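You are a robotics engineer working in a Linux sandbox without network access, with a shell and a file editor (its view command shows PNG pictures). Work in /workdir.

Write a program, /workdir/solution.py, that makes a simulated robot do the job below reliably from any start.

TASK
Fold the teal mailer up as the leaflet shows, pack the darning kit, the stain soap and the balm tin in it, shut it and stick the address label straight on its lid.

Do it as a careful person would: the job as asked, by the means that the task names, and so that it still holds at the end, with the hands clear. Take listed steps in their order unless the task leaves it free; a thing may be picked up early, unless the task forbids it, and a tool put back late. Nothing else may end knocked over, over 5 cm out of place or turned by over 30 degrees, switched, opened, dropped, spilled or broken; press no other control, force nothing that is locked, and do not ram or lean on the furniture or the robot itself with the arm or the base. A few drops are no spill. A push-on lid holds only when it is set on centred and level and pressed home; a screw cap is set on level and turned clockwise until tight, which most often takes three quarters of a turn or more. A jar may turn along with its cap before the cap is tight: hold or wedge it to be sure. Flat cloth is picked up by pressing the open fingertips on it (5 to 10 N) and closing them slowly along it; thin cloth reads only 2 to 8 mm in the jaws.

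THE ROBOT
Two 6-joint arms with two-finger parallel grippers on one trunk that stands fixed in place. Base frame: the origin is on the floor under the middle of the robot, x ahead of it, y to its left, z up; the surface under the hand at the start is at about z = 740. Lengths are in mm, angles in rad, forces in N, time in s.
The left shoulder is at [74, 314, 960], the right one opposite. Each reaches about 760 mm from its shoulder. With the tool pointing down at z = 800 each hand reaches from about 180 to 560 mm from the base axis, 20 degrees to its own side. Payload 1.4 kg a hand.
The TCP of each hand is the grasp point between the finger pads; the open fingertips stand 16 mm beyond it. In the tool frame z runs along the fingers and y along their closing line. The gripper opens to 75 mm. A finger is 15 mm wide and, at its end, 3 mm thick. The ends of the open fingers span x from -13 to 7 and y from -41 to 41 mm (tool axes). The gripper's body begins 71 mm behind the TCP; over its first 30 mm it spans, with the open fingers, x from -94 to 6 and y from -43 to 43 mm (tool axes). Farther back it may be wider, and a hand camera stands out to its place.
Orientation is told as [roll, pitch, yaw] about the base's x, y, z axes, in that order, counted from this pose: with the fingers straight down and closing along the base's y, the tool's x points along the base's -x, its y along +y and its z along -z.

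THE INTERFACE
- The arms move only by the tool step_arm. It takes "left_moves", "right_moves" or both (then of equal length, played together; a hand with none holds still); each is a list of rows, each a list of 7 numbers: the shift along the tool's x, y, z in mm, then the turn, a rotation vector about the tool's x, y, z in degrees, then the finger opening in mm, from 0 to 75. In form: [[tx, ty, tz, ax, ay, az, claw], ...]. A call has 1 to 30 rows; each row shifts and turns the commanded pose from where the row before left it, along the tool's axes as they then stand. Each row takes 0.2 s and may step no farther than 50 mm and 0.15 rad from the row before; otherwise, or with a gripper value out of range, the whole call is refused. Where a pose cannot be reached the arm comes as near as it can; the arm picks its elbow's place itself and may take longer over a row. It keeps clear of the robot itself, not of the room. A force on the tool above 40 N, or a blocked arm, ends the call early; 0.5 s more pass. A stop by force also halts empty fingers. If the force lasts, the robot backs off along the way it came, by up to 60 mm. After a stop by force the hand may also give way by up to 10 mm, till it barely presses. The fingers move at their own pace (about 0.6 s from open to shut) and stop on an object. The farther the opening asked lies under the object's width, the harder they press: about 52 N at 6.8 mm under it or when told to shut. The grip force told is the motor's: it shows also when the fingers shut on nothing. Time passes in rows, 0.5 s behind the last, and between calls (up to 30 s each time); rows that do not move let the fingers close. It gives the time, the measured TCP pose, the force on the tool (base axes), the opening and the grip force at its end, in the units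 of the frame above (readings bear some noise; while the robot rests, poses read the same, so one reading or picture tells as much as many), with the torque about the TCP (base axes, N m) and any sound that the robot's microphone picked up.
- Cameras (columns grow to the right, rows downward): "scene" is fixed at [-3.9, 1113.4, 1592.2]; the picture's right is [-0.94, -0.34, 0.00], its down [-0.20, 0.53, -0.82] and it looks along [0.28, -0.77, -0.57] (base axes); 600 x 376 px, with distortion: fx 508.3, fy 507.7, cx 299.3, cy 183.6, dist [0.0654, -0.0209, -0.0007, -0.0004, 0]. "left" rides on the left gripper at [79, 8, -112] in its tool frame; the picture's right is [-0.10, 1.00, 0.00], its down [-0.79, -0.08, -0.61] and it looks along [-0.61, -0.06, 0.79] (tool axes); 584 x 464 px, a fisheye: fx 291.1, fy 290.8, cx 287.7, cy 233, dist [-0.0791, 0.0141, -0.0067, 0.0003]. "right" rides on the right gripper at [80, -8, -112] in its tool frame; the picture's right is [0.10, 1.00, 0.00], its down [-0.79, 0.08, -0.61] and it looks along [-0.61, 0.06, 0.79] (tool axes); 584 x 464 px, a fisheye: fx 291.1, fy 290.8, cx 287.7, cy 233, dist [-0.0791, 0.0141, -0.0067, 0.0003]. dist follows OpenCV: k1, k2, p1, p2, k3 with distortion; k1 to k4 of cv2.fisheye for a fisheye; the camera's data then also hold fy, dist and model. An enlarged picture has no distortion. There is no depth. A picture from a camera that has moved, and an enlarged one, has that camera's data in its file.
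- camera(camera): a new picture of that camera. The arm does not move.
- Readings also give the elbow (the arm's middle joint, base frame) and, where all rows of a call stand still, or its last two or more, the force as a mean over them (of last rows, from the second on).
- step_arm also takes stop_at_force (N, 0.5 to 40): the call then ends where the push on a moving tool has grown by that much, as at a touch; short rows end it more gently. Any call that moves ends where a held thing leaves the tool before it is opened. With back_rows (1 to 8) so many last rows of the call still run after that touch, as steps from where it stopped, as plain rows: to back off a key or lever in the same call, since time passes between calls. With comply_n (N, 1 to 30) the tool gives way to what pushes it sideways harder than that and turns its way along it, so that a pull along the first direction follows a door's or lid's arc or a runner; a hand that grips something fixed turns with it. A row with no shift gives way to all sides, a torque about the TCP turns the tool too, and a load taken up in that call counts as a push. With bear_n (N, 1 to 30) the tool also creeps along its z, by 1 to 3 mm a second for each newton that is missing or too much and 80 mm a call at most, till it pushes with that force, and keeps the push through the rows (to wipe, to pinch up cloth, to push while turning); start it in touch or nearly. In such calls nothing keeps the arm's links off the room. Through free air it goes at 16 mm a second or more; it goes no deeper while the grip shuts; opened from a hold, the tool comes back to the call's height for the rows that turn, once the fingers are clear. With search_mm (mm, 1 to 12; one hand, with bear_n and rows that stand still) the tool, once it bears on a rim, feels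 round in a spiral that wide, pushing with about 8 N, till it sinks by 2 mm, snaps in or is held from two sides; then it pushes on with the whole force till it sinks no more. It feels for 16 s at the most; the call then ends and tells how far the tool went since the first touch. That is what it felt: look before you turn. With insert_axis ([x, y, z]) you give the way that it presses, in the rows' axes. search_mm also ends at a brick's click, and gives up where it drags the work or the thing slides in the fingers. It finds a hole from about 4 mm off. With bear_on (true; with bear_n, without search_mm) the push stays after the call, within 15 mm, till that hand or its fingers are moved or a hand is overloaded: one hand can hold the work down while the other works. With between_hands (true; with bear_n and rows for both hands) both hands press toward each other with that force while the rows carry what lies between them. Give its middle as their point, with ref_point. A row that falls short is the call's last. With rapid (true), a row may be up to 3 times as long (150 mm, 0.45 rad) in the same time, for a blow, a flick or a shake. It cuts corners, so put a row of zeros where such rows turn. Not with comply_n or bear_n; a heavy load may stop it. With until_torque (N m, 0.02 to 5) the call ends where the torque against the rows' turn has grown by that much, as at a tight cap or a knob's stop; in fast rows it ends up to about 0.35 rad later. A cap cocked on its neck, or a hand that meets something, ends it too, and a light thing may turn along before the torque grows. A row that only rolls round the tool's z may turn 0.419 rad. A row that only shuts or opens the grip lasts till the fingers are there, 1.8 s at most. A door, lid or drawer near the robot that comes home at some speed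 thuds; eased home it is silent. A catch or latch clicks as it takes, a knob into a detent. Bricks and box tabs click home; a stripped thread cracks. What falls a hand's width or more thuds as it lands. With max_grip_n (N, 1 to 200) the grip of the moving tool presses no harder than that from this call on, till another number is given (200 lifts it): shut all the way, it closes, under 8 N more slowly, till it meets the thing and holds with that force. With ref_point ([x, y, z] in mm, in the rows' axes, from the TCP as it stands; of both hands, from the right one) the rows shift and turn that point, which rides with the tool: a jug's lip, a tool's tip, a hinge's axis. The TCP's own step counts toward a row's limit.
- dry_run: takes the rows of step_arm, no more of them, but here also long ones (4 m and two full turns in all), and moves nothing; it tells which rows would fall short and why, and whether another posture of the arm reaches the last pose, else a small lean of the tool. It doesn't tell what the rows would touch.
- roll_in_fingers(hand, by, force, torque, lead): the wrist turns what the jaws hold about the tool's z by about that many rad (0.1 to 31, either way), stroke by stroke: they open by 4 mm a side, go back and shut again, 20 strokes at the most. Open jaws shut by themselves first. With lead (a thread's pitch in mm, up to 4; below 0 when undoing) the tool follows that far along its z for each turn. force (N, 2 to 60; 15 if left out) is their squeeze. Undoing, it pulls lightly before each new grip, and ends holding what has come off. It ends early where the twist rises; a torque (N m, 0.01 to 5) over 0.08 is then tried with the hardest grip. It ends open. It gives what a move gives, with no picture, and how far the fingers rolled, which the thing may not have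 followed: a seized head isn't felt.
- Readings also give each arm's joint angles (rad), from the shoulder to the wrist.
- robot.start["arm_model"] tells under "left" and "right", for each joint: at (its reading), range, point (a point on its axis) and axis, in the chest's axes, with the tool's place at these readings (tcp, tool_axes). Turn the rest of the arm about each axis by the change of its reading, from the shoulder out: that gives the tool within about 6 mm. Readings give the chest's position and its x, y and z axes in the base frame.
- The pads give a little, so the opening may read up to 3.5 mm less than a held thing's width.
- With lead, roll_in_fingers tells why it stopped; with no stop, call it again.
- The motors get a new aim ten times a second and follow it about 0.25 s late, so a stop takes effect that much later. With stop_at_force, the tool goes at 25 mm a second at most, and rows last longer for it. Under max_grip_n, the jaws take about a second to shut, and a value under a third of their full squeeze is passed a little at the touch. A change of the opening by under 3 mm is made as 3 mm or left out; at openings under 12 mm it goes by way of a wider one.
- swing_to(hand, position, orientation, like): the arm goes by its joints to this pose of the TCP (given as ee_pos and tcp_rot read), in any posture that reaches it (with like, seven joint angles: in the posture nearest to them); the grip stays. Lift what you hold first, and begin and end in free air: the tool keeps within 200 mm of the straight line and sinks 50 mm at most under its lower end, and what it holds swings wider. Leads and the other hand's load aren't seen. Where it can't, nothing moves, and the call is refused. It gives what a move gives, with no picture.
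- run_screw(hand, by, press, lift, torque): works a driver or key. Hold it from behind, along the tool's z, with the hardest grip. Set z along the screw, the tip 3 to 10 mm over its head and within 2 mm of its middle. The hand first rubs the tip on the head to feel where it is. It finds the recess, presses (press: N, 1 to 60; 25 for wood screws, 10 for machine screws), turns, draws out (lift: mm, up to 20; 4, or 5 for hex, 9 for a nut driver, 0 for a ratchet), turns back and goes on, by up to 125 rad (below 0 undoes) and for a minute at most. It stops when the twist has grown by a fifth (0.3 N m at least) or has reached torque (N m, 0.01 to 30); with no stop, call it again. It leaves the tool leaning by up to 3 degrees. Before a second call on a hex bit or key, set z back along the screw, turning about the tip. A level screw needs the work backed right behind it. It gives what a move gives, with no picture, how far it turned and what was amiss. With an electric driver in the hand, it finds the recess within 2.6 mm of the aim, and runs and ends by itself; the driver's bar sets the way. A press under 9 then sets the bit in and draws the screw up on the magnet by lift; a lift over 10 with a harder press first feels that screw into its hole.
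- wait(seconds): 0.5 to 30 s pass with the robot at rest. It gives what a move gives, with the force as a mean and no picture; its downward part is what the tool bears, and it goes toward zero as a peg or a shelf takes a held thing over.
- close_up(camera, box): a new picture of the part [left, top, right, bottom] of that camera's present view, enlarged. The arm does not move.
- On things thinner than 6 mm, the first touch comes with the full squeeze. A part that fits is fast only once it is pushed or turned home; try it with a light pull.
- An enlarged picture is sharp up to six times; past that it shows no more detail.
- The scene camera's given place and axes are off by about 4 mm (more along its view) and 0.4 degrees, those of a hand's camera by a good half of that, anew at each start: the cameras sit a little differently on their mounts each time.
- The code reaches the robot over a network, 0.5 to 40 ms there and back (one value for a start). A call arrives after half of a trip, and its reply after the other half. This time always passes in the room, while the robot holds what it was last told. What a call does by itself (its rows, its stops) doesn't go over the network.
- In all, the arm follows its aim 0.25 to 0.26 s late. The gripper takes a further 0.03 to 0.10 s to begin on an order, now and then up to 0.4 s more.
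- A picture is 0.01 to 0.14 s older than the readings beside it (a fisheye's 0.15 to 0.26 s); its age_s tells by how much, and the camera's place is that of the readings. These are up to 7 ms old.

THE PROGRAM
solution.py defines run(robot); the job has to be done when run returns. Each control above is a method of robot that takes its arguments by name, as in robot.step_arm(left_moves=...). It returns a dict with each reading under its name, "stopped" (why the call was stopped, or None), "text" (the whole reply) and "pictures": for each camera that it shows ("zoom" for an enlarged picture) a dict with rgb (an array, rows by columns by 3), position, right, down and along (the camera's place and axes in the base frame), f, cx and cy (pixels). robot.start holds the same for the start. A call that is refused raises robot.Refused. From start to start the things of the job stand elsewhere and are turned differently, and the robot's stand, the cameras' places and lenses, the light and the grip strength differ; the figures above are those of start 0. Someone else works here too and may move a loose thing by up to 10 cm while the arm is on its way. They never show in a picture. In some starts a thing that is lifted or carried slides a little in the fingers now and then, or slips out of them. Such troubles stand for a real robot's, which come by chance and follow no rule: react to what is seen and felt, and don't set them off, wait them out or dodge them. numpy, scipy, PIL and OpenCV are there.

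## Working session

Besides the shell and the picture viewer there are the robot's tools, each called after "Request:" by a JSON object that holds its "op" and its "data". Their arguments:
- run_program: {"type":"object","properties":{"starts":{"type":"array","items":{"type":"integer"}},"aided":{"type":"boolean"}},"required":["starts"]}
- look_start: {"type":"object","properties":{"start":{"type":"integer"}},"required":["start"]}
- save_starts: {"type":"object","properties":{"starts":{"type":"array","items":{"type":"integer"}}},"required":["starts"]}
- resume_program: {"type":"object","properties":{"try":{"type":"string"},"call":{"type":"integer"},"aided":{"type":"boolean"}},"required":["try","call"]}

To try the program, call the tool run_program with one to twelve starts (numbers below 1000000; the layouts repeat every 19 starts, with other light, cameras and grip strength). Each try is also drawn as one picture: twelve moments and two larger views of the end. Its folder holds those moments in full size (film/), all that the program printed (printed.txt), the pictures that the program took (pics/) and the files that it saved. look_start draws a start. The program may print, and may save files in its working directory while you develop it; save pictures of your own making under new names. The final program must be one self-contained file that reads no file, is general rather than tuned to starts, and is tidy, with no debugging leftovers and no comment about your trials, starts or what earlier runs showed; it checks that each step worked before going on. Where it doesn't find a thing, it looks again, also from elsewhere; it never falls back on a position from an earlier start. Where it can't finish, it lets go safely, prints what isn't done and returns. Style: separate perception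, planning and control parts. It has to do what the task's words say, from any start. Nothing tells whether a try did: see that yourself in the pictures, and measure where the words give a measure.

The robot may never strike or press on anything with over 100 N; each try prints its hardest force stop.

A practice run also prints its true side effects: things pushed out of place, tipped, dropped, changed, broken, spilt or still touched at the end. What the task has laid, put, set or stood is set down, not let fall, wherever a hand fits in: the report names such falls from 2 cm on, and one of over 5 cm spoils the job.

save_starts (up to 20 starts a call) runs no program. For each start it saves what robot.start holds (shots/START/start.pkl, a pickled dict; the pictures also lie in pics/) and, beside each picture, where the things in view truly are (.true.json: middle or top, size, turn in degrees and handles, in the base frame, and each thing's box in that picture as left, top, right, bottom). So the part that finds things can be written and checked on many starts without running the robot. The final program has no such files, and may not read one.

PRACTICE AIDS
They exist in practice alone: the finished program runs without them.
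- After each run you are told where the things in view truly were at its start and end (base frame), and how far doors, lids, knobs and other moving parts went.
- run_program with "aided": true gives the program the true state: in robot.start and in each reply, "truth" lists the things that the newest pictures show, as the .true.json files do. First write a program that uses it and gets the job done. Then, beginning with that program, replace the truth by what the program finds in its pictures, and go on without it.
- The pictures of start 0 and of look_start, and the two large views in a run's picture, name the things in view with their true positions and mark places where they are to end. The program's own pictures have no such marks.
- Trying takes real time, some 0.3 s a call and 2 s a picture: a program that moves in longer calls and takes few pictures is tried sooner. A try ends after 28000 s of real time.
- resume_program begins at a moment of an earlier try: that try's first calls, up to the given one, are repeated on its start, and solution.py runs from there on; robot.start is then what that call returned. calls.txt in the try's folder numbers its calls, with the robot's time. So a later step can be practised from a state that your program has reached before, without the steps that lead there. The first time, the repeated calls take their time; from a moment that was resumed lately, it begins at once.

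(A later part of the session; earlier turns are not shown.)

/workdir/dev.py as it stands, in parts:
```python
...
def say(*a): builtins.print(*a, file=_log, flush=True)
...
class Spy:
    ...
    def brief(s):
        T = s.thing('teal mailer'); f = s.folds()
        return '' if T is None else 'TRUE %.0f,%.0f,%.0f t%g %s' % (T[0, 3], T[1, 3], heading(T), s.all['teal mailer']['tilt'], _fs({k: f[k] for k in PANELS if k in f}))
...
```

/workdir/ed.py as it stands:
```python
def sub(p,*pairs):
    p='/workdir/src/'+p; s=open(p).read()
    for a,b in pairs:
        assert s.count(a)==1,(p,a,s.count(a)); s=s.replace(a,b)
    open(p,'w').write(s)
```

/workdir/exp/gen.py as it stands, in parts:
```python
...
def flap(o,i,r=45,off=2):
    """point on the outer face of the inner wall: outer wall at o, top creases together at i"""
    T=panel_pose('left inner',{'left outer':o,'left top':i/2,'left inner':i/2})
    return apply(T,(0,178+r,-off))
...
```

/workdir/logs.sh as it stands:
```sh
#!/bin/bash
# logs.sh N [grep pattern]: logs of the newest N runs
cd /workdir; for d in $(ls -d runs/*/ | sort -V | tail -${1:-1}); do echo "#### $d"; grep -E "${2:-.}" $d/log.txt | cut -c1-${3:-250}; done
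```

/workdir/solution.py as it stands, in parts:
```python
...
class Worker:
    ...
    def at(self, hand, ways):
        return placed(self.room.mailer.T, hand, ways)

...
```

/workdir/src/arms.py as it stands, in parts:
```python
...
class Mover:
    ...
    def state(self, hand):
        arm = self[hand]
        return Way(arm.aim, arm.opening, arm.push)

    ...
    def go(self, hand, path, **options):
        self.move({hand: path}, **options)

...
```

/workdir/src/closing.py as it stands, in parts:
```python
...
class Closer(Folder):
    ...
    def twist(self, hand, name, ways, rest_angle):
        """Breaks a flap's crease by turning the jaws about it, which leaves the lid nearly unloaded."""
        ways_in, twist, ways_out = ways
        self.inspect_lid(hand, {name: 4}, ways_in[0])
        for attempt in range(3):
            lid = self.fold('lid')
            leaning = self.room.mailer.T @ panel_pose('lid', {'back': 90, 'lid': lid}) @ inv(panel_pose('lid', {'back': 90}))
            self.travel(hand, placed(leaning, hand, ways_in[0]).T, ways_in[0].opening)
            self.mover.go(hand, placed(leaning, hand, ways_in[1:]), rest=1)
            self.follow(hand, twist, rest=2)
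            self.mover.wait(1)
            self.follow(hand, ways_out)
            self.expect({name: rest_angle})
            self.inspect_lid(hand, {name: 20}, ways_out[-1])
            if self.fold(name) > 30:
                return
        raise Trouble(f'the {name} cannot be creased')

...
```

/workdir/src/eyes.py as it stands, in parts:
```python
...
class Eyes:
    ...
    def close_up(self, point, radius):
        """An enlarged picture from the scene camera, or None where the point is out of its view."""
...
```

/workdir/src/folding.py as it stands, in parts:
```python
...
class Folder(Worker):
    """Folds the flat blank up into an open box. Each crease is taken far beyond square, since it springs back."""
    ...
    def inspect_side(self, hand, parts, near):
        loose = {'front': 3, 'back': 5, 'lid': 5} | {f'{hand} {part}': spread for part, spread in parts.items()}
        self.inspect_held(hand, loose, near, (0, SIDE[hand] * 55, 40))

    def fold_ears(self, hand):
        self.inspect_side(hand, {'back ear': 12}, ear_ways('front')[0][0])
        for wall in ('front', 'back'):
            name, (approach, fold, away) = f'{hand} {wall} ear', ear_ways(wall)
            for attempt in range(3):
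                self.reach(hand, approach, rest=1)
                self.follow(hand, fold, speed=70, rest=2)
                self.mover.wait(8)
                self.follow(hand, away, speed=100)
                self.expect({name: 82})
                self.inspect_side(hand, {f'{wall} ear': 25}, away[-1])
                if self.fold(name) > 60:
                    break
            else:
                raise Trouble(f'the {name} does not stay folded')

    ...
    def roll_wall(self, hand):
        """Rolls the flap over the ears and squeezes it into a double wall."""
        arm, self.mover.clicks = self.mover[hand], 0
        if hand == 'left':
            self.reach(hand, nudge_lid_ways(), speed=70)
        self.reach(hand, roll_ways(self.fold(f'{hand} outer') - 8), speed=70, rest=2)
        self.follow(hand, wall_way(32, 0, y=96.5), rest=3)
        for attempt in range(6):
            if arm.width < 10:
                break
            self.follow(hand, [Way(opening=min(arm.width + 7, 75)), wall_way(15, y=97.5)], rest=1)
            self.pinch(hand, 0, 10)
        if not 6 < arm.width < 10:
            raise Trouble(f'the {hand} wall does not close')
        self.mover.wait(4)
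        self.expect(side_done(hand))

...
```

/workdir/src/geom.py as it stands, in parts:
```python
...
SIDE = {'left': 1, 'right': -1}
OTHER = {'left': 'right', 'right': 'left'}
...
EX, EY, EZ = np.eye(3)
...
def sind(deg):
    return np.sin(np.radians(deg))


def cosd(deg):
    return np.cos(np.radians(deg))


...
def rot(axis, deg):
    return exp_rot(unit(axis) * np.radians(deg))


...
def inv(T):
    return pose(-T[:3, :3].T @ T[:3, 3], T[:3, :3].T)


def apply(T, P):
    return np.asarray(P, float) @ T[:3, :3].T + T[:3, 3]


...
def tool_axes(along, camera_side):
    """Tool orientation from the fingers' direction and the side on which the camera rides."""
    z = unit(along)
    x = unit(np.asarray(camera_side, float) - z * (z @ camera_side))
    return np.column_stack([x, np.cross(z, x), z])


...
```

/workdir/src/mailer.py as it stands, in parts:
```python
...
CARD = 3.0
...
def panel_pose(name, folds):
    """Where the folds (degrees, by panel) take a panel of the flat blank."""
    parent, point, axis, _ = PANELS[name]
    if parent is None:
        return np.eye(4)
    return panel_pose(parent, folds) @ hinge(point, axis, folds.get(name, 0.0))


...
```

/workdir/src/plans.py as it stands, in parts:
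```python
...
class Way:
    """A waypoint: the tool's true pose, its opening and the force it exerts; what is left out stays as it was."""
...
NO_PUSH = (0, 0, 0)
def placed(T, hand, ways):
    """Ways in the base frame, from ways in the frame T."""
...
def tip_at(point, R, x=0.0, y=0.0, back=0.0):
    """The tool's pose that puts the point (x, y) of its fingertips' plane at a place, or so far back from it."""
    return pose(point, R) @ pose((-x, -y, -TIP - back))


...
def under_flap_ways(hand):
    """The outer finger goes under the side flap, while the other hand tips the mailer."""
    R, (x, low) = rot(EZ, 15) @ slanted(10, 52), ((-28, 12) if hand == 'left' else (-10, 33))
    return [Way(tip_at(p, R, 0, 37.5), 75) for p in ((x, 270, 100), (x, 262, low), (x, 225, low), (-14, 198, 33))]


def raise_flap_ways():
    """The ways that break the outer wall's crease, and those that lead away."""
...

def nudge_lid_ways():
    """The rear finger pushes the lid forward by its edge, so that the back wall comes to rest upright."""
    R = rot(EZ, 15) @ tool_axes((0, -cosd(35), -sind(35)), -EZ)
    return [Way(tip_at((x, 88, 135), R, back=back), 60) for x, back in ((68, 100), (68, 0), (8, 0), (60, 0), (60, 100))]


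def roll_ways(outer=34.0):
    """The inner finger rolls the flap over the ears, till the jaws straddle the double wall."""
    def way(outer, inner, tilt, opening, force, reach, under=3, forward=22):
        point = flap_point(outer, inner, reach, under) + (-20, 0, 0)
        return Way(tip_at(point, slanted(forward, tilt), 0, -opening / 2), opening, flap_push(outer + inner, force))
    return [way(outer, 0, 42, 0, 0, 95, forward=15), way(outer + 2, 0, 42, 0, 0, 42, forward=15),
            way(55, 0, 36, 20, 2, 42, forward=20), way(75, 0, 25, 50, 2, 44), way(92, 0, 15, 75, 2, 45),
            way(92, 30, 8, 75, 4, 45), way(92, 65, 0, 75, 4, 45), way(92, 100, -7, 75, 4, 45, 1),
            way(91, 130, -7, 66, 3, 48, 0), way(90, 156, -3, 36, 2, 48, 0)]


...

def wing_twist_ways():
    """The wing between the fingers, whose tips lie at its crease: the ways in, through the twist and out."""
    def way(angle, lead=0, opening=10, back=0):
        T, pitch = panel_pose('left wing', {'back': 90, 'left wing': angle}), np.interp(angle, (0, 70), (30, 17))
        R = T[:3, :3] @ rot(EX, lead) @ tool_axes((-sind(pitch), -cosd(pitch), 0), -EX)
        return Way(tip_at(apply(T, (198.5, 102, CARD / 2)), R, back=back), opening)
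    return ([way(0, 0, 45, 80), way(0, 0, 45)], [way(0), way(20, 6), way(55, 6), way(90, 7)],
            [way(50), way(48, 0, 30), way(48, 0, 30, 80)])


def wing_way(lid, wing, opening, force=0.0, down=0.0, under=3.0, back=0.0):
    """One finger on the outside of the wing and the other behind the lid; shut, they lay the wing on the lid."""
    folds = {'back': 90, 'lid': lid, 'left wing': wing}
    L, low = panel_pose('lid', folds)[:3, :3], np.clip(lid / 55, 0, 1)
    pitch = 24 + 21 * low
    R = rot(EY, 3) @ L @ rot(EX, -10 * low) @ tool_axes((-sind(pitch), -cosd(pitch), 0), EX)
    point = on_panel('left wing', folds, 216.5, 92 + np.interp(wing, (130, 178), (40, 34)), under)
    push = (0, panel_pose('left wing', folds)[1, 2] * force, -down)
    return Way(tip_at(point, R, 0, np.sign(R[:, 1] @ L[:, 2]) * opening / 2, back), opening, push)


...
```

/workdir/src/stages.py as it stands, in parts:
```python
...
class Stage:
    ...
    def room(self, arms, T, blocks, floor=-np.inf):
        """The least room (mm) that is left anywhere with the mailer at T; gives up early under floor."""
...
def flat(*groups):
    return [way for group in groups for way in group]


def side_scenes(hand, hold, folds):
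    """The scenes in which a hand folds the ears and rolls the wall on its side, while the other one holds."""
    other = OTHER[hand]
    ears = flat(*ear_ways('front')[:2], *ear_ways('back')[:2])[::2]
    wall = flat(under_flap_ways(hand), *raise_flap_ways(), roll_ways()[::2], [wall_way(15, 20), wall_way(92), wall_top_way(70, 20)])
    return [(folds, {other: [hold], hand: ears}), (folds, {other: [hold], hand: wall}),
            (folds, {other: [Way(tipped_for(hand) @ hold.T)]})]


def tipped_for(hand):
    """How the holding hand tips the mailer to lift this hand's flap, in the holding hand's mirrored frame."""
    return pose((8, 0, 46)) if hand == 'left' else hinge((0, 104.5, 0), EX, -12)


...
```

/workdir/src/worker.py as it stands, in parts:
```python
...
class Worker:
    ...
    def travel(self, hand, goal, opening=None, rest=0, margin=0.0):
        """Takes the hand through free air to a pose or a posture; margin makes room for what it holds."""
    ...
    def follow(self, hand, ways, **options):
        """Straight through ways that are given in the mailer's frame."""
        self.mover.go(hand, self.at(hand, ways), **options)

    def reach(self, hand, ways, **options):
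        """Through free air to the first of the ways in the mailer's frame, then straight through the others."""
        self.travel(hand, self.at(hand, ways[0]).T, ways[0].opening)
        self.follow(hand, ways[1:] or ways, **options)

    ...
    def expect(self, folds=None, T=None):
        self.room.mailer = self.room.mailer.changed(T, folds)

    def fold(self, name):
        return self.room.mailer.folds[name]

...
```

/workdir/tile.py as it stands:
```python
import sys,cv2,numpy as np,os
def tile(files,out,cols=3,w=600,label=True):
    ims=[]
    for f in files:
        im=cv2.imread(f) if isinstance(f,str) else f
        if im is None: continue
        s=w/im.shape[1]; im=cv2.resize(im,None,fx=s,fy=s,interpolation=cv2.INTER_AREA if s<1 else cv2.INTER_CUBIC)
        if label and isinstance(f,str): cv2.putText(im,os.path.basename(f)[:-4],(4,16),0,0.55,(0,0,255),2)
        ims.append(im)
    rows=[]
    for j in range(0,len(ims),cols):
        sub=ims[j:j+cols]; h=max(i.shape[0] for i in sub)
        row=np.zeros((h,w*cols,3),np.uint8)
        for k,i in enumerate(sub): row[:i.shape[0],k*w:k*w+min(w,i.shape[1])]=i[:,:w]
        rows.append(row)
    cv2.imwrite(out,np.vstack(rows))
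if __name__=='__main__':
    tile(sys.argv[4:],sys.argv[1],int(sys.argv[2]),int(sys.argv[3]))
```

View /workdir/runs/108_start7/film.png

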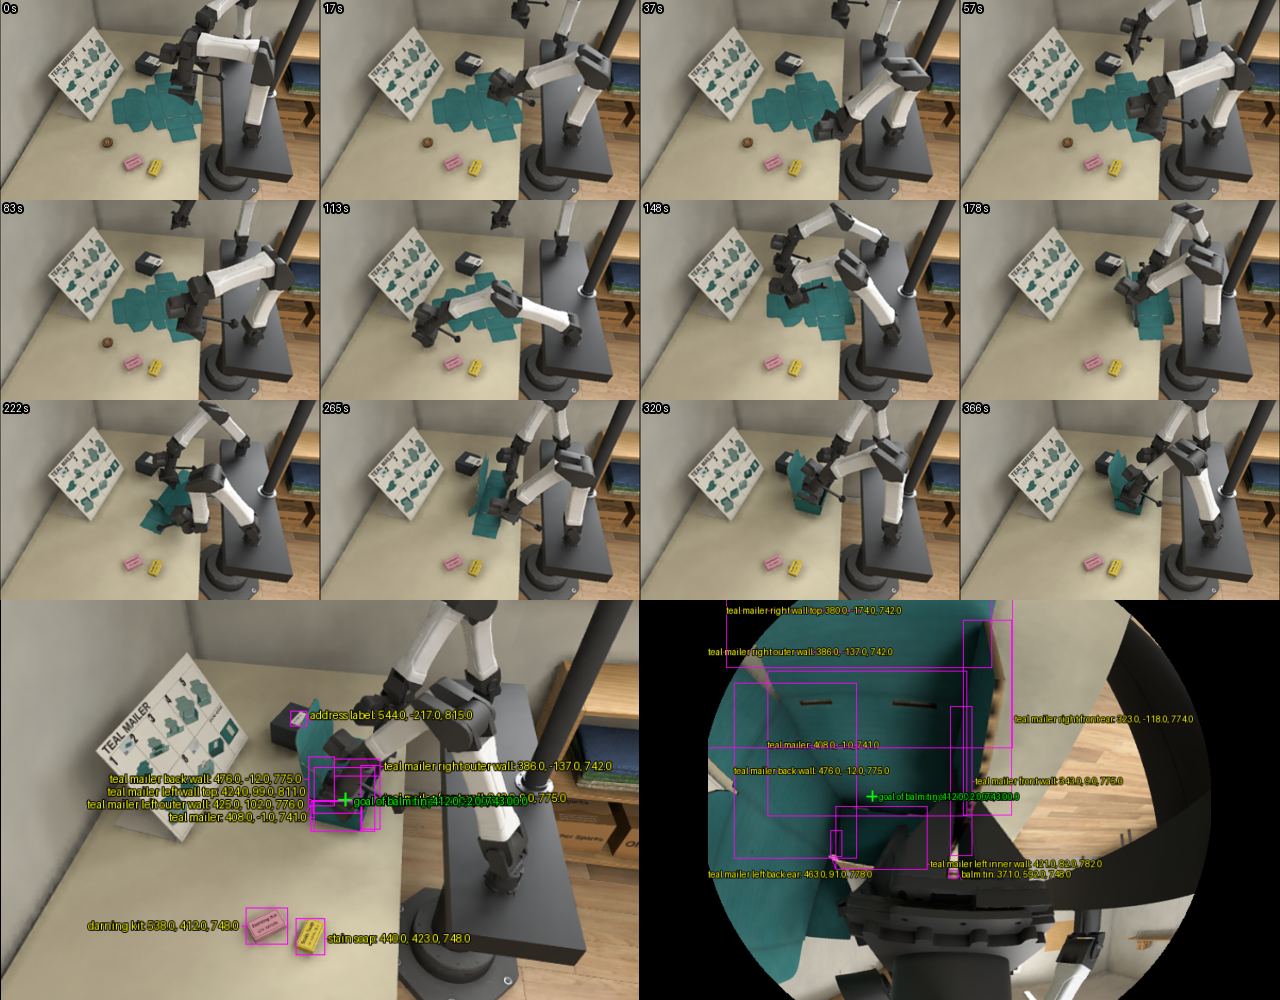

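```bash
cd /workdir && sed -n 8,30p runs/106_start7/log.txt | cut -c1-200; sed -n 12,45p runs/105_start0/log.txt | cut -c1-200; sed -n 1,60p src/body.py
```

```text
  fit1 c67 v1 sup 0.94 n151 err [-0.6 -0.9 -0.2] -0  14<inspect:1906<drag_blank:1998<_run
  fit2 c70 v1 sup 0.93 n126 err [ 0.4  0.7 -1. ] -0  14<approach:1917<drag_blank:2006<_ru
  fit3 c76 v1 sup 0.95 n195 err [ 0.9 -0.4 -0.7] 0  14<inspect:1906<drag_blank:1998<_run
== 3 grip_lid call 75 t=143 TRUE 336,15,13 t0 
  fit4 c79 v1 sup 0.92 n124 err [ 3.1  0.1 -1.6] 0  14<approach:1917<scoop:2017<grip_lid
   weak c88 v1 sup 0.93 [1.1 0.9 0.3]
  fit5 c90 v2 sup 0.96 n279 err [ 1.  -3.4  0.6] 1 B-1~1/0 L1~1/-0 lw4~2/4 14<inspect:1906<grip_lid:2035<_run_c
== 4 crease_back_wall call 96 t=186 TRUE 340,10,12 t0 B80 L10 lw3
  fit6 c100 v1 sup 0.94 n156 err [ 0.7 -0.9 -1.1] 1 B139~2/138 L10~4/12 14<inspect:1906<crease_back_wall:206
== 5 raise_front_wall call 111 t=232 TRUE 371,18,21 t0 B104 lbe-44 lw2
  fit7 c114 v1 sup 0.94 n191 err [-0.8  1.2  0.6] -0 B78~2/76 L-5~2/-4 lbe-44~12/-33 rbe-44~10/? 14<inspect:1906<raise_front_wall:208
   STOP call 117 stopped in row 5 (right hand): the held thing left the tool; the commanded pose is now the measured one [] _move:42<pinch:1863<_pinch:30<raise_front_wall:2089<_run_code:88<_run_
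  pinch right 3.0 True
== 6 fold_ears('left',) call 123 t=260 TRUE 407,12,-5 t0 F87 B91 rbe-33
  fit8 c125 v1 sup 0.96 n296 err [ 0.5 -1.6  1. ] 1 F87~3/87 B92~1/91 L-2~2/? lbe-37~2/? 14<inspect:1906<inspect_held:2119<in
  fit9 c132 v1 sup 0.96 n297 err [2.2 1.2 1. ] 0 F87~3/86 B92~1/91 L-2~1/? lfe82~25/90 14<inspect:1906<inspect_held:2119<in
  fit10 c139 v1 sup 0.94 n270 err [2.6 1.6 0.7] 1 F87~2/86 B90~1/? L-2~1/? lbe82~25/87 14<inspect:1906<inspect_held:2119<in
== 7 raise_flap('left',) call 138 t=306 TRUE 410,8,-7 t0 F86 lfe90 lbe87 lw6
  fit11 c148 v1 sup 0.95 n278 err [ 0.7 -1.7  0.9] 1 F86~3/87 B83~1/82 L-3~2/? lo32~1/? lt2~3/1 li2~3/1 14<inspect:1906<inspect_held:2119<in
== 8 roll_wall('left',) call 147 t=324 TRUE 409,1,-9 t0 F87 B82 lw10 rbe-33
== 9 lock_wall('left',) call 151 t=338 TRUE 409,1,-9 t0 F87 lfe90 lbe90 lw10 lo90 lt66 li114
FAIL Trouble('the tabs of the left wall do not click in') [('lock_wall', 2198)] call 203 TRUE 407,2,-8 t0 F87 lfe-11 lbe80 lw10 lo11 lt30 li56
  fit4 c79 v1 sup 0.92 n125 err [ 2.6  1.2 -1.6] 1  14<approach:1906<scoop:2006<grip_lid
   weak c88 v1 sup 0.92 [1.  1.4 0.3]
  fit5 c90 v2 sup 0.96 n267 err [ 1.4 -1.6 -0.2] 0 B-1~1/-0 L1~1/-0 lw5~2/4 14<inspect:1895<grip_lid:2024<_run_c
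== 4 crease_back_wall call 96 t=177 TRUE 299,17,-1 t0 B82 L8 lw6
   weak c100 v1 sup 0.93 [0.7 1.2 0.2]
  fit6 c102 v2 sup 0.96 n345 err [-0.8  1.6  0. ] 1 B139~2/138 L11~3/12 14<inspect:1895<crease_back_wall:204
== 5 raise_front_wall call 113 t=226 TRUE 400,-2,27 t0 B104 lbe-44 lw5
   weak c116 v1 sup 0.94 [0.6 1.1 0.3]
  fit7 c118 v2 sup 0.95 n391 err [-0.7  1.9  1.2] -0 B79~1/76 L-6~2/-4 lbe-34~1/-32 rbe-44~2/? 14<inspect:1895<raise_front_wall:207
  pinch right 3.2 True
== 6 fold_ears('left',) call 126 t=265 TRUE 415,7,-5 t0 F85 B91 rbe-34
  fit8 c128 v1 sup 0.97 n304 err [-0.3 -0.6  2. ] -0 F88~3/84 B92~1/91 L-3~1/? lbe-36~2/? 14<inspect:1895<fold_ears:2105<_run_
  fit9 c135 v1 sup 0.97 n294 err [1.  1.6 2.1] 1 F87~3/84 B92~1/91 L-2~1/? lfe82~25/95 14<inspect:1895<fold_ears:2114<_run_
  fit10 c142 v1 sup 0.87 n224 err [1.8 2.6 1.1] 1 F87~2/84 B90~1/? L-2~1/? lbe82~25/87 14<inspect:1895<fold_ears:2114<_run_
== 7 raise_flap('left',) call 141 t=311 TRUE 417,4,-7 t0 F84 lfe95 lbe87 lw6
  fit11 c151 v1 sup 0.95 n288 err [ 0.9 -0.4  0.6] 1 F87~3/86 B83~1/82 L-2~1/? lo31~1/? lt1~3/1 li1~3/1 14<inspect:1895<raise_flap:2134<_run
== 8 roll_wall('left',) call 150 t=329 TRUE 409,-4,-9 t0 F86 B82 lw9 rbe-34
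  pinch left 8.5 True
== 9 lock_wall('left',) call 156 t=346 TRUE 410,-5,-9 t0 F86 lfe90 lbe90 lw9 lo90 lt69 li111
    heard: click, click _move:42<lock_wall:2164<_run_code:88<_run_module_as_main:203
== 10 change_hands call 166 t=364 TRUE 410,-5,-9 t0 F87 lfe90 lbe90 lw9 lo90 lt87 li92
  fit12 c168 v1 sup 0.94 n213 err [-0.4  1.1 -0.3] 0 B88~2/88 L2~3/-1 14<inspect:1895<hold_wall:2179<chang
  fit13 c170 v1 sup 0.80 n198 err [ 0.9  5.  -0.9] 0  14<approach:1906<hold_wall:2180<chan
  pinch left 8.8 True
== 11 fold_ears('right',) call 176 t=383 TRUE 425,49,7 t0 F87 B88 lfe90 lbe90 lw9 lo90 lt86 li95
  fit14 c178 v1 sup 0.96 n269 err [-1.3  1.7 -0.9] 1 F88~1/87 B90~2/88 L-2~2/? rbe-36~2/? 14<inspect:1895<fold_ears:2105<_run_
  fit15 c185 v1 sup 0.96 n283 err [ 0.9 -0.2 -0.2] 0 F88~2/87 B90~1/88 L-3~2/-0 rfe82~25/? 14<inspect:1895<fold_ears:2114<_run_
  fit16 c192 v1 sup 0.92 n244 err [ 1.5 -0.4 -0.5] -0 F89~1/87 B90~1/? L-3~2/? rbe82~25/? 14<inspect:1895<fold_ears:2114<_run_
== 12 raise_flap('right',) call 191 t=428 TRUE 425,51,7 t0 F87 lfe90 lbe90 lo90 lt86 li95
  fit17 c201 v1 sup 0.93 n260 err [ 1.3  2.  -0.7] 0 F89~2/87 B90~1/88 L-2~2/? ro41~1/? rt0~3/1 ri-0~3/1 14<inspect:1895<raise_flap:2134<_run
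== 13 roll_wall('right',) call 200 t=446 TRUE 426,53,8 t1 F87 B88 lfe90 lbe90 lw9 lo90 lt86 li94
  pinch right 15.5 False
  pinch right 8.7 True
== 14 lock_wall('right',) call 208 t=466 TRUE 426,55,8 t0 lfe90 lbe90 lo90 lt86 li95 rfe90 rbe90 ro90 rt69 ri111
import numpy as np
from geom import *

BEAM = (pose((55, 0, 821)), vec(106, 428, 26))
POST = (pose((-50, 0, 1200)), vec(55, 55, 400))
TABLE_TOP = (pose((600, 0, TABLE - 100)), vec(700, 1200, 100))
FINGER = np.array([(0, 10, 6), (-7, -2, 8), (1, -2, 6)]
                  + [(x, z, t / 2) for z, back, t in ((-15, -30, 10), (-28, -46, 13), (-42, -66, 17), (-58, -90, 22))
                     for x in np.linspace(7 - t / 2, back + t / 2, (7 - back) // t + 1)])
PALM = np.array([(x, y, -86, 16) for x in (-80, -56, -32, -9) for y in (-28, 0, 28)]
                + [(-44, 0, z, 31) for z in (-100, -120, -143, -166)]
                + [(25, 0, -100, 6), (50, 0, -106, 8), (79, 0, -112, 20)], float)
FINGER_BALLS, HAND_BALLS = 2 * len(FINGER), 2 * len(FINGER) + len(PALM)
UPPER_ARM_BALLS = 6


def hand_balls(opening):
    """Balls (x, y, z, radius) that cover the hand, in the tool's frame."""
    x, z, r = FINGER.T
    y = opening / 2 + r * np.where(z > -10, 0.3, 0.85)
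    return np.vstack([np.c_[x, y, z, r], np.c_[x, -y, z, r], PALM])


def arm_balls(arm, q, opening, calibrated=True):
    """Balls that cover the hand and arm, for a stack of postures: where they truly are, or where the robot takes them to be."""
    calibration = arm.calibration * calibrated
    T, P, A = arm.chain.frames(np.atleast_2d(q) + np.radians(calibration[:6]))
    hand = hand_balls(opening)
    hand_centres = hand[:, :3] @ T[:, :3, :3].transpose(0, 2, 1) + T[:, None, :3, 3]
    wrist = T[:, :3, :3] @ vec(-44, 0, -166) + T[:, :3, 3]
    motor = A[:, 4] * np.sign(A[0, 4] @ np.cross(A[0, 3], P[0, 3] - wrist[0]))
    links = ([(wrist + motor * s, 31) for s in (38, 68)]
             + [(wrist + (P[:, 3] - wrist) * s, 34) for s in (0.5, 1)]
             + [(P[:, 3] + (P[:, 2] - P[:, 3]) * s, 36) for s in np.linspace(0.14, 1, 7)]
             + [(P[:, 2] + (P[:, 1] - P[:, 2]) * s, 40) for s in np.linspace(0, 0.9, UPPER_ARM_BALLS)])
    centres = np.concatenate([hand_centres, np.stack([c for c, _ in links], 1)], 1)
    radii = np.r_[hand[:, 3], [r for _, r in links]]
    return np.concatenate([apply(arm.foot(calibration), centres),
                           np.broadcast_to(radii[:, None], centres.shape[:2] + (1,))], -1)


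def clear_of_blocks(balls, blocks):
    """For each posture, the least distance of its balls from any of the blocks."""
    least = np.full(len(balls), np.inf)
    for T, half in blocks:
        p = np.abs((balls[..., :3] - T[:3, 3]) @ T[:3, :3]) - half
        outside = np.maximum(p, 0)
        d = np.sqrt((outside * outside).sum(-1)) + np.minimum(p.max(-1), 0) - balls[..., 3]
        least = np.minimum(least, d.min(-1))
    return least


def clear_of_balls(balls, others):
    """For each posture, the least distance of its balls from those of the other arm."""
    a, b = balls[..., :3], others[..., :3]
    square = (a * a).sum(-1)[:, :, None] + (b * b).sum(-1)[:, None] - 2 * a @ b.transpose(0, 2, 1)
    return (np.sqrt(np.maximum(square, 0)) - balls[:, :, None, 3] - others[:, None, :, 3]).min((1, 2))


def clear_of_robot(arm, q, opening):
```

```bash
cd /workdir && for d in runs/10[0-6]_start*; do grep -E "heard.*lock_wall|heard.*roll_wall" $d/log.txt | while read l; do n=$(echo $l | sed -E 's/.*_wall:([0-9]+).*/\1/'); echo "$d $(echo $l | cut -c1-22) :: $(sed -n ${n}p $d/solution.py | cut -c20-110)"; done; grep -E "== (9|14) " $d/log.txt | cut -c1-130; done
```

```text
runs/102_start1 heard: click, click _m ::  self.mover.go(hand, placed(T, hand, wall_way(18, push=(0, 0, -15))), speed=30, rest=2)
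runs/102_start1 heard: click, click _m :: f.mover.go(hand, placed(T, hand, wall_top_way(70, force)), speed=40, rest=2)
== 9 lock_wall('left',) call 148 t=325 TRUE 405,-9,-8 t0 F86 lfe90 lbe90 lw8 lo90 lt69 li111
== 14 lock_wall('right',) call 203 t=453 TRUE 421,75,13 t0 lfe90 lbe90 lo90 lt89 li92 rfe90 rbe90 ro90 rt69 ri111
runs/102_start2 heard: click, click _m ::  self.mover.go(hand, placed(T, hand, wall_way(18, push=(0, 0, -15))), speed=30, rest=2)
runs/102_start2 heard: click, click _m ::  self.mover.go(hand, placed(T, hand, wall_way(18, push=(0, 0, -15))), speed=30, rest=2)
== 9 lock_wall('left',) call 155 t=336 TRUE 408,8,-7 t0 F88 lfe90 lbe90 lw17 lo90 lt73 li107
== 14 lock_wall('right',) call 207 t=455 TRUE 422,-4,6 t0 lfe90 lbe90 lo90 lt89 li91 rfe90 rbe90 ro90 rt72 ri108
runs/105_start0 heard: click, click _m ::  self.mover.go(hand, placed(T, hand, wall_way(18, push=(0, 0, -15))), speed=30, rest=2)
runs/105_start0 heard: click, click _m ::  self.mover.go(hand, placed(T, hand, wall_way(18, push=(0, 0, -15))), speed=30, rest=2)
== 9 lock_wall('left',) call 156 t=346 TRUE 410,-5,-9 t0 F86 lfe90 lbe90 lw9 lo90 lt69 li111
== 14 lock_wall('right',) call 208 t=466 TRUE 426,55,8 t0 lfe90 lbe90 lo90 lt86 li95 rfe90 rbe90 ro90 rt69 ri111
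runs/105_start6 heard: click, click _m :: f.mover.go(hand, placed(T, hand, wall_top_way(70, force)), speed=40, rest=2)
runs/105_start6 heard: click, click _m ::  self.mover.go(hand, placed(T, hand, wall_way(18, push=(0, 0, -15))), speed=30, rest=2)
== 9 lock_wall('left',) call 158 t=342 TRUE 412,1,-9 t0 F86 lfe90 lbe90 lw7 lo90 lt68 li112
== 14 lock_wall('right',) call 214 t=470 TRUE 392,53,8 t0 lfe90 lbe90 lo90 lt81 li100 rfe90 rbe90 ro90 rt74 ri106
runs/105_start7 heard: click, click _m ::  self.mover.go(hand, placed(T, hand, wall_way(18, push=(0, 0, -15))), speed=30, rest=2)
runs/105_start7 heard: click, click _m ::  self.mover.go(hand, placed(T, hand, wall_way(18, push=(0, 0, -15))), speed=30, rest=2)
== 9 lock_wall('left',) call 152 t=340 TRUE 408,1,-9 t0 F87 lfe90 lbe90 lw7 lo90 lt69 li111
== 14 lock_wall('right',) call 207 t=468 TRUE 405,130,8 t0 lfe90 lbe90 lo90 lt88 li93 rfe90 rbe90 ro90 rt72 ri108
runs/106_start4 heard: click, click _m :: f.mover.go(hand, placed(T, hand, wall_top_way(70, force)), speed=40, rest=2)
runs/106_start4 heard: click, click _m ::  self.mover.go(hand, placed(T, hand, wall_way(18, push=(0, 0, -15))), speed=30, rest=2)
== 9 lock_wall('left',) call 141 t=322 TRUE 399,9,-10 t0 F87 lfe90 lbe90 lw8 lo90 lt68 li112
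== 14 lock_wall('right',) call 196 t=448 TRUE 411,132,8 t0 lfe90 lbe90 lo90 lt92 li89 rfe90 rbe90 ro90 rt72 ri108
== 9 lock_wall('left',) call 151 t=338 TRUE 409,1,-9 t0 F87 lfe90 lbe90 lw10 lo90 lt66 li114
```

```bash
cd /workdir && echo "raise_flap" > verbose.txt && sed -i 's/^LAST = .*/LAST = 7/' hooks.py && cat > /tmp/x.py <<'E'
def raise_flap(self, hand):
    holder, name = OTHER[hand], f'{hand} outer'
    under, (up, away) = under_flap_ways(hand), raise_flap_ways()
    def shot(tag):
        self.eyes.close_up(apply(self.room.mailer.T, (30, 60, 70)), 170); say('   ', tag, SPY.brief())
    held = self.mover.state(holder)
    tipped = self.at(holder, Way(tipped_for(hand))).T @ inv(self.room.mailer.T) @ held.T
    self.reach(hand, under[:2]); shot('start')
    self.mover.go(holder, [Way(push=NO_PUSH), tipped], turn=15, rest=2); shot('tipped')
    self.follow(hand, under[2:], speed=80, rest=1); shot('under')
    self.mover.go(holder, [held.T, held], turn=15, rest=1); shot('down')
    for w in up: self.follow(hand, w, speed=70, rest=1); shot('up')
    self.follow(hand, away, speed=110); shot('away')
Folder.raise_flap = raise_flap
E
echo "" > verbose.txt
```

```text
(no output)
```

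Request:
{"op": "resume_program", "data": {"try": "106_start7", "call": 138, "aided": true}}

```text
start 7: the program ran to its end; ended at 326 s after 21 calls; force stops 0; side effects: care parcel front is still touched; picture: runs/109_start7/film.png
truly, at the start (base frame, mm): teal mailer middle [406.0, 30.0, 741.0], turned -70.0 degrees; darning kit middle [538.0, 412.0, 748.0], turned -142.0 degrees; teal mailer inside top [409.0, 32.0, 743.0], turned -70.0 degrees; stain soap middle [440.0, 423.0, 748.0], turned -103.0 degrees; balm tin middle [676.0, 329.0, 748.0], turned 122.0 degrees; address label middle [544.0, -217.0, 815.0], turned -110.0 degrees; teal mailer front wall middle [313.0, -2.0, 741.0], turned to 0.0 degrees (shut 90.0, open 0.0); teal mailer right front ear middle [357.0, -123.0, 741.0], turned to -0.0 degrees (shut 90.0, open 0.0); teal mailer left front ear middle [271.0, 119.0, 741.0], turned to -0.0 degrees (shut 90.0, open 0.0); teal mailer left inner wall middle [335.0, 230.0, 741.0], turned to 0.0 degrees (shut 90.0, open 0.0); teal mailer left wall top middle [347.0, 195.0, 741.0], turned to 0.0 degrees (shut 90.0, open 0.0); teal mailer right outer wall middle [451.0, -99.0, 741.0], turned to 0.0 degrees (shut 90.0, open 0.0); teal mailer left outer wall middle [360.0, 160.0, 741.0], turned to 0.0 degrees (shut 90.0, open 0.0); teal mailer right wall top middle [464.0, -134.0, 741.0], turned to 0.0 degrees (shut 90.0, open 0.0); teal mailer left back ear middle [454.0, 184.0, 741.0], turned to 0.0 degrees (shut 90.0, open 0.0); teal mailer right inner wall middle [476.0, -169.0, 741.0], turned to 0.0 degrees (shut 90.0, open 0.0)
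truly, at the end (base frame, mm): teal mailer middle [407.0, 0.0, 741.0], turned -99.0 degrees; darning kit middle [538.0, 412.0, 748.0], turned -142.0 degrees; teal mailer inside top [410.0, 0.0, 743.0], turned -99.0 degrees; stain soap middle [440.0, 423.0, 748.0], turned -103.0 degrees; balm tin middle [371.0, 592.0, 748.0], turned 162.0 degrees; address label middle [544.0, -217.0, 815.0], turned -110.0 degrees; teal mailer right front ear middle [323.0, -117.0, 774.0], turned to 1.0 degrees (shut 90.0, open 0.0); teal mailer front wall middle [341.0, 10.0, 775.0], turned to 86.8 degrees (shut 90.0, open 0.0); teal mailer right outer wall middle [386.0, -136.0, 742.0], turned to 0.4 degrees (shut 90.0, open 0.0); teal mailer left inner wall middle [436.0, 192.0, 800.0], turned to 1.3 degrees (shut 90.0, open 0.0); teal mailer right wall top middle [380.0, -173.0, 742.0], turned to 0.8 degrees (shut 90.0, open 0.0); teal mailer left wall top middle [431.0, 162.0, 780.0], turned to 1.2 degrees (shut 90.0, open 0.0); teal mailer back wall middle [474.0, -10.0, 775.0], turned to 82.1 degrees (shut 90.0, open 0.0); teal mailer right inner wall middle [375.0, -209.0, 743.0], turned to 0.6 degrees (shut 90.0, open 0.0); teal mailer right back ear middle [471.0, -135.0, 772.0], turned to -33.5 degrees (shut 90.0, open 0.0); teal mailer left front ear middle [385.0, 104.0, 776.0], turned to 90.5 degrees (shut 90.0, open 0.0)
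truly, parts that move: teal mailer front wall turns from 90 (shut) to 0 (open) degrees: 0 at the start, 0 to 87.2 on the way, 86.8 at the end; teal mailer right front ear turns from 90 (shut) to 0 (open) degrees: -0 at the start, -0 to 1.8 on the way, 1 at the end; teal mailer left front ear turns from 90 (shut) to 0 (open) degrees: -0 at the start, -0 to 153.1 on the way, 90.5 at the end; teal mailer left inner wall turns from 90 (shut) to 0 (open) degrees: 0 at the start, 0 to 7.7 on the way, 1.3 at the end; teal mailer left wall top turns from 90 (shut) to 0 (open) degrees: 0 at the start, 0 to 8.8 on the way, 1.2 at the end; teal mailer right outer wall turns from 90 (shut) to 0 (open) degrees: 0 at the start, 0 to 2.4 on the way, 0.4 at the end; teal mailer left outer wall turns from 90 (shut) to 0 (open) degrees: 0 at the start, -0.2 to 69.3 on the way, 69.3 at the end; teal mailer right wall top turns from 90 (shut) to 0 (open) degrees: 0 at the start, 0 to 0.9 on the way, 0.8 at the end
```

```bash
cd /workdir && ./logs.sh 1 . 200 | head -24; python3 tile.py v/a.png 3 500 $(ls runs/109_start7/pics/*zoom.png)
```

```text
#### runs/109_start7/
== 7 raise_flap('left',) call 138 t=306 TRUE 410,8,-7 t0 F86 lfe90 lbe87 lw6
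    start TRUE 410,8,-7 t0 F86 B89 lfe90 rbe-33
    tipped TRUE 406,7,-6 t18 F71 B90 lfe90
    under TRUE 405,-1,-7 t17 F72 lfe90 lbe87 lw6 lo6 lt4 li4
    down TRUE 408,2,-8 t0 F87 lfe90 lbe87 lw6 lo13 lt7 li6
    up TRUE 409,2,-9 t0 F87 lfe90 lbe87 lw6 lo18 lt8 li8
    up TRUE 409,2,-9 t0 F87 lfe90 lbe87 lw6 lo29 lt9 li8
    up TRUE 408,2,-9 t0 F87 lfe90 lbe87 lw6 lo48 lt7 li6
    up TRUE 408,2,-8 t0 F87 lfe90 lbe88 lw6 lo63 lt6 li5
    up TRUE 410,1,-9 t0 F87 lfe90 lbe87 lw28 lo69 lt3 li2
    away TRUE 409,1,-9 t0 F87 B82 lfe90 rbe-34
== END call 158 t=326 cpu 0 TRUE 409,1,-9 t0 F87 B82 lfe90 rbe-34
```

View /workdir/v/a.png

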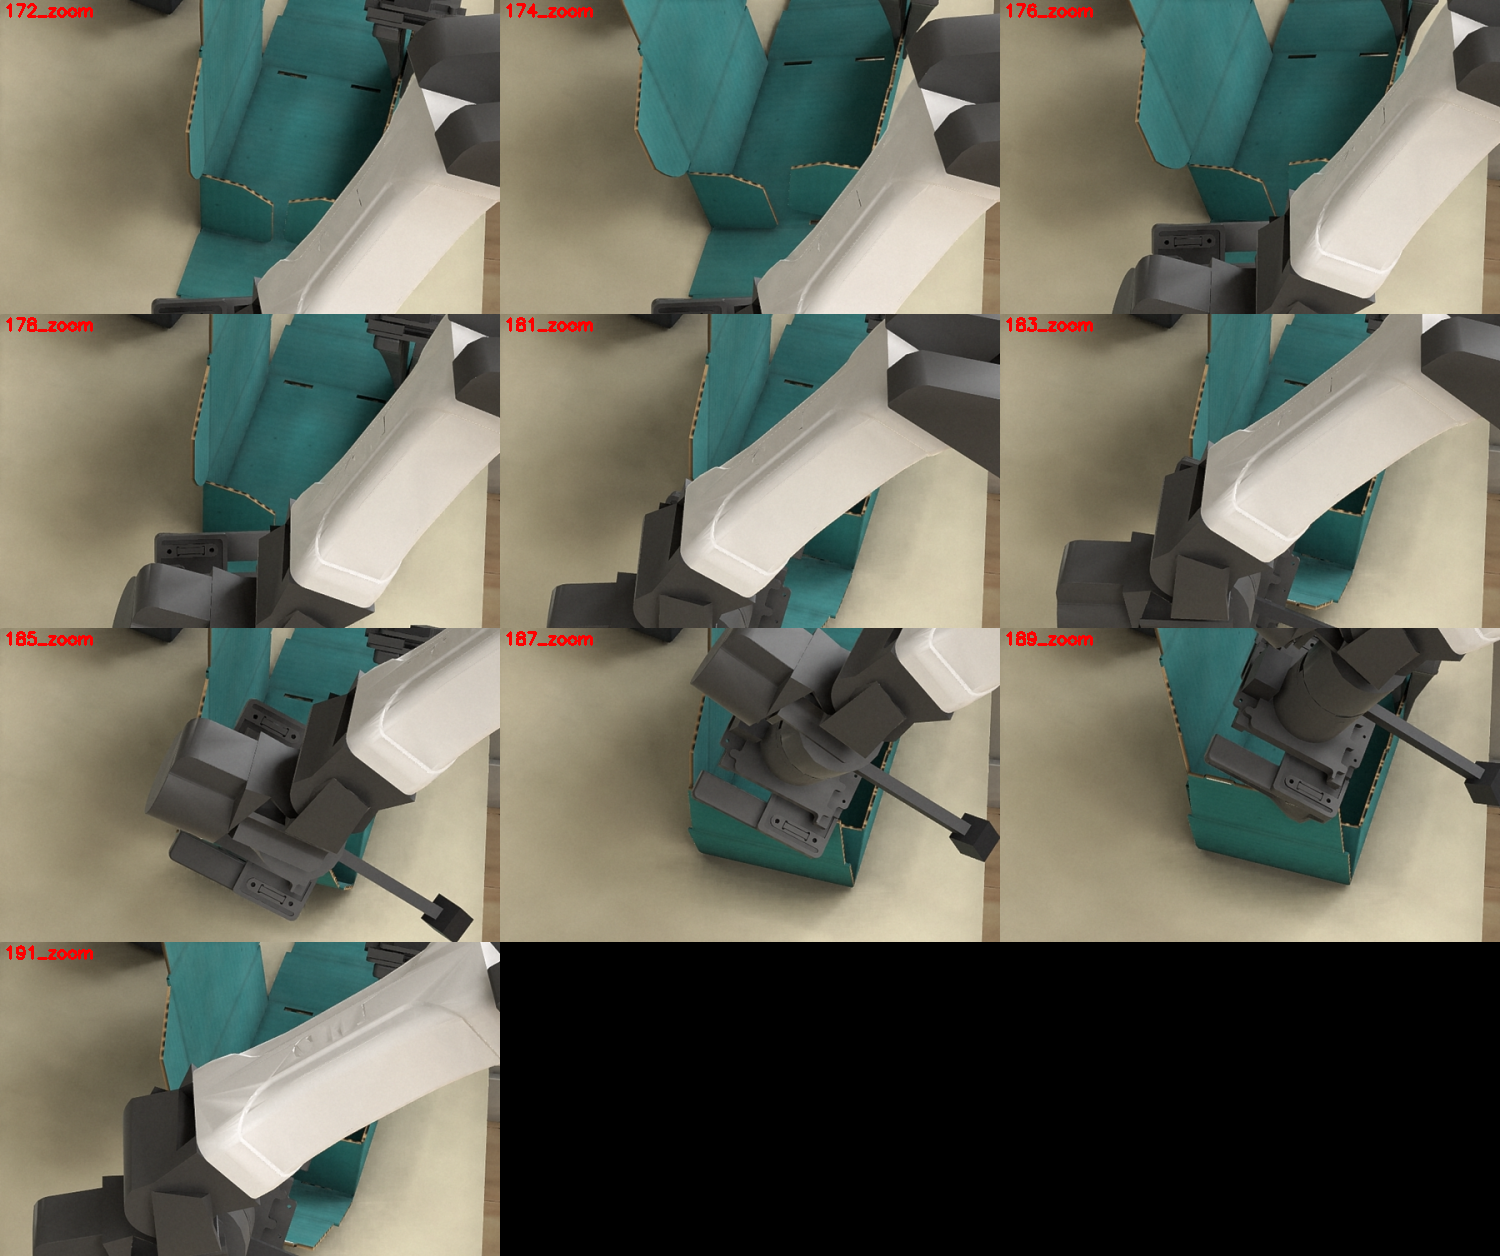

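```bash
cd /workdir && rm /tmp/x.py && python3 - <<'E'
from ed import sub
import re
s=open('src/plans.py').read()
a=s.index('def nudge_lid_ways'); b=s.index('def roll_ways')
s=s[:a]+s[b:]
a=s.index('def wing_twist_ways'); b=s.index('def wing_way(')
s=s[:a]+'''def wing_twist_way(angle, lead=0.0, opening=10.0, back=0.0):
    """The wing between the fingers, whose tips lie at its crease."""
    T, pitch = panel_pose('left wing', {'back': 90, 'left wing': angle}), np.interp(angle, (0, 70), (30, 17))
    R = T[:3, :3] @ rot(EX, lead) @ tool_axes((-sind(pitch), -cosd(pitch), 0), -EX)
    return Way(tip_at(apply(T, (198.5, 102, CARD / 2)), R, back=back), opening)


def wing_twist_ways():
    """The ways in, through the twist and out."""
    way = wing_twist_way
    return ([way(0, 0, 45, 80), way(0, 0, 45)], [way(0), way(20, 6), way(55, 6), way(90, 7)],
            [way(50), way(48, 0, 30), way(48, 0, 30, 80)])


def wing_back_ways():
    way = wing_twist_way
    return [way(0, 0, 45, 80), way(0, 0, 45), way(0), way(-30, -7), way(-8), way(-6, 0, 35), way(-6, 0, 35, 80)]


'''+s[b:]
open('src/plans.py','w').write(s)
sub('folding.py',('''        if hand == 'left':
            self.reach(hand, nudge_lid_ways(), speed=70)
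''',''),
('''    def raise_flap(self, hand):
        """The holding hand tips the mailer, so that this one gets under the side flap and breaks its crease."""
''','''    def on_lid(self, hand, ways):
        """Ways in the base frame, from ways that are laid out for an upright lid."""
        mailer = self.room.mailer
        return placed(mailer.T @ panel_pose('lid', mailer.folds) @ inv(panel_pose('lid', {'back': 90})), hand, ways)

    def clear_wing(self, hand):
        """Bends the lid's wing back, where it leans into the way of the side flap."""
        name = f'{hand} wing'
        for attempt in range(2):
            edge = apply(panel_pose(name, self.room.mailer.folds), (205, SIDE[hand] * 150, CARD))
            if edge[0] > 65 - 3 * attempt:
                return
            ways = self.on_lid(hand, wing_back_ways())
            self.travel(hand, ways[0].T, ways[0].opening)
            self.mover.go(hand, ways[1:4], rest=3)
            self.mover.go(hand, ways[4:])
            self.expect({name: -5})
            self.inspect_side(hand, {'wing': 8}, wing_back_ways()[-1])

    def raise_flap(self, hand):
        """The holding hand tips the mailer, so that this one gets under the side flap and breaks its crease."""
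        self.clear_wing(hand)
'''),
("self.inspect_side(hand, {f'{wall} ear': 25}, away[-1])","self.inspect_side(hand, {f'{wall} ear': 25, 'wing': 8}, away[-1])"))
sub('closing.py',('''            lid = self.fold('lid')
            leaning = self.room.mailer.T @ panel_pose('lid', {'back': 90, 'lid': lid}) @ inv(panel_pose('lid', {'back': 90}))
            self.travel(hand, placed(leaning, hand, ways_in[0]).T, ways_in[0].opening)
            self.mover.go(hand, placed(leaning, hand, ways_in[1:]), rest=1)
''','''            self.travel(hand, self.on_lid(hand, ways_in[0]).T, ways_in[0].opening)
            self.mover.go(hand, self.on_lid(hand, ways_in[1:]), rest=1)
'''))
sub('stages.py',("wall = flat(under_flap_ways(hand),","wall = flat(wing_back_ways()[::3], under_flap_ways(hand),"))
E
python3 build.py dev; sed -i 's/^LAST = .*/LAST = 14/' hooks.py; echo "clear_wing roll_wall lock_wall" > verbose.txt
```

```text
2685 lines
```

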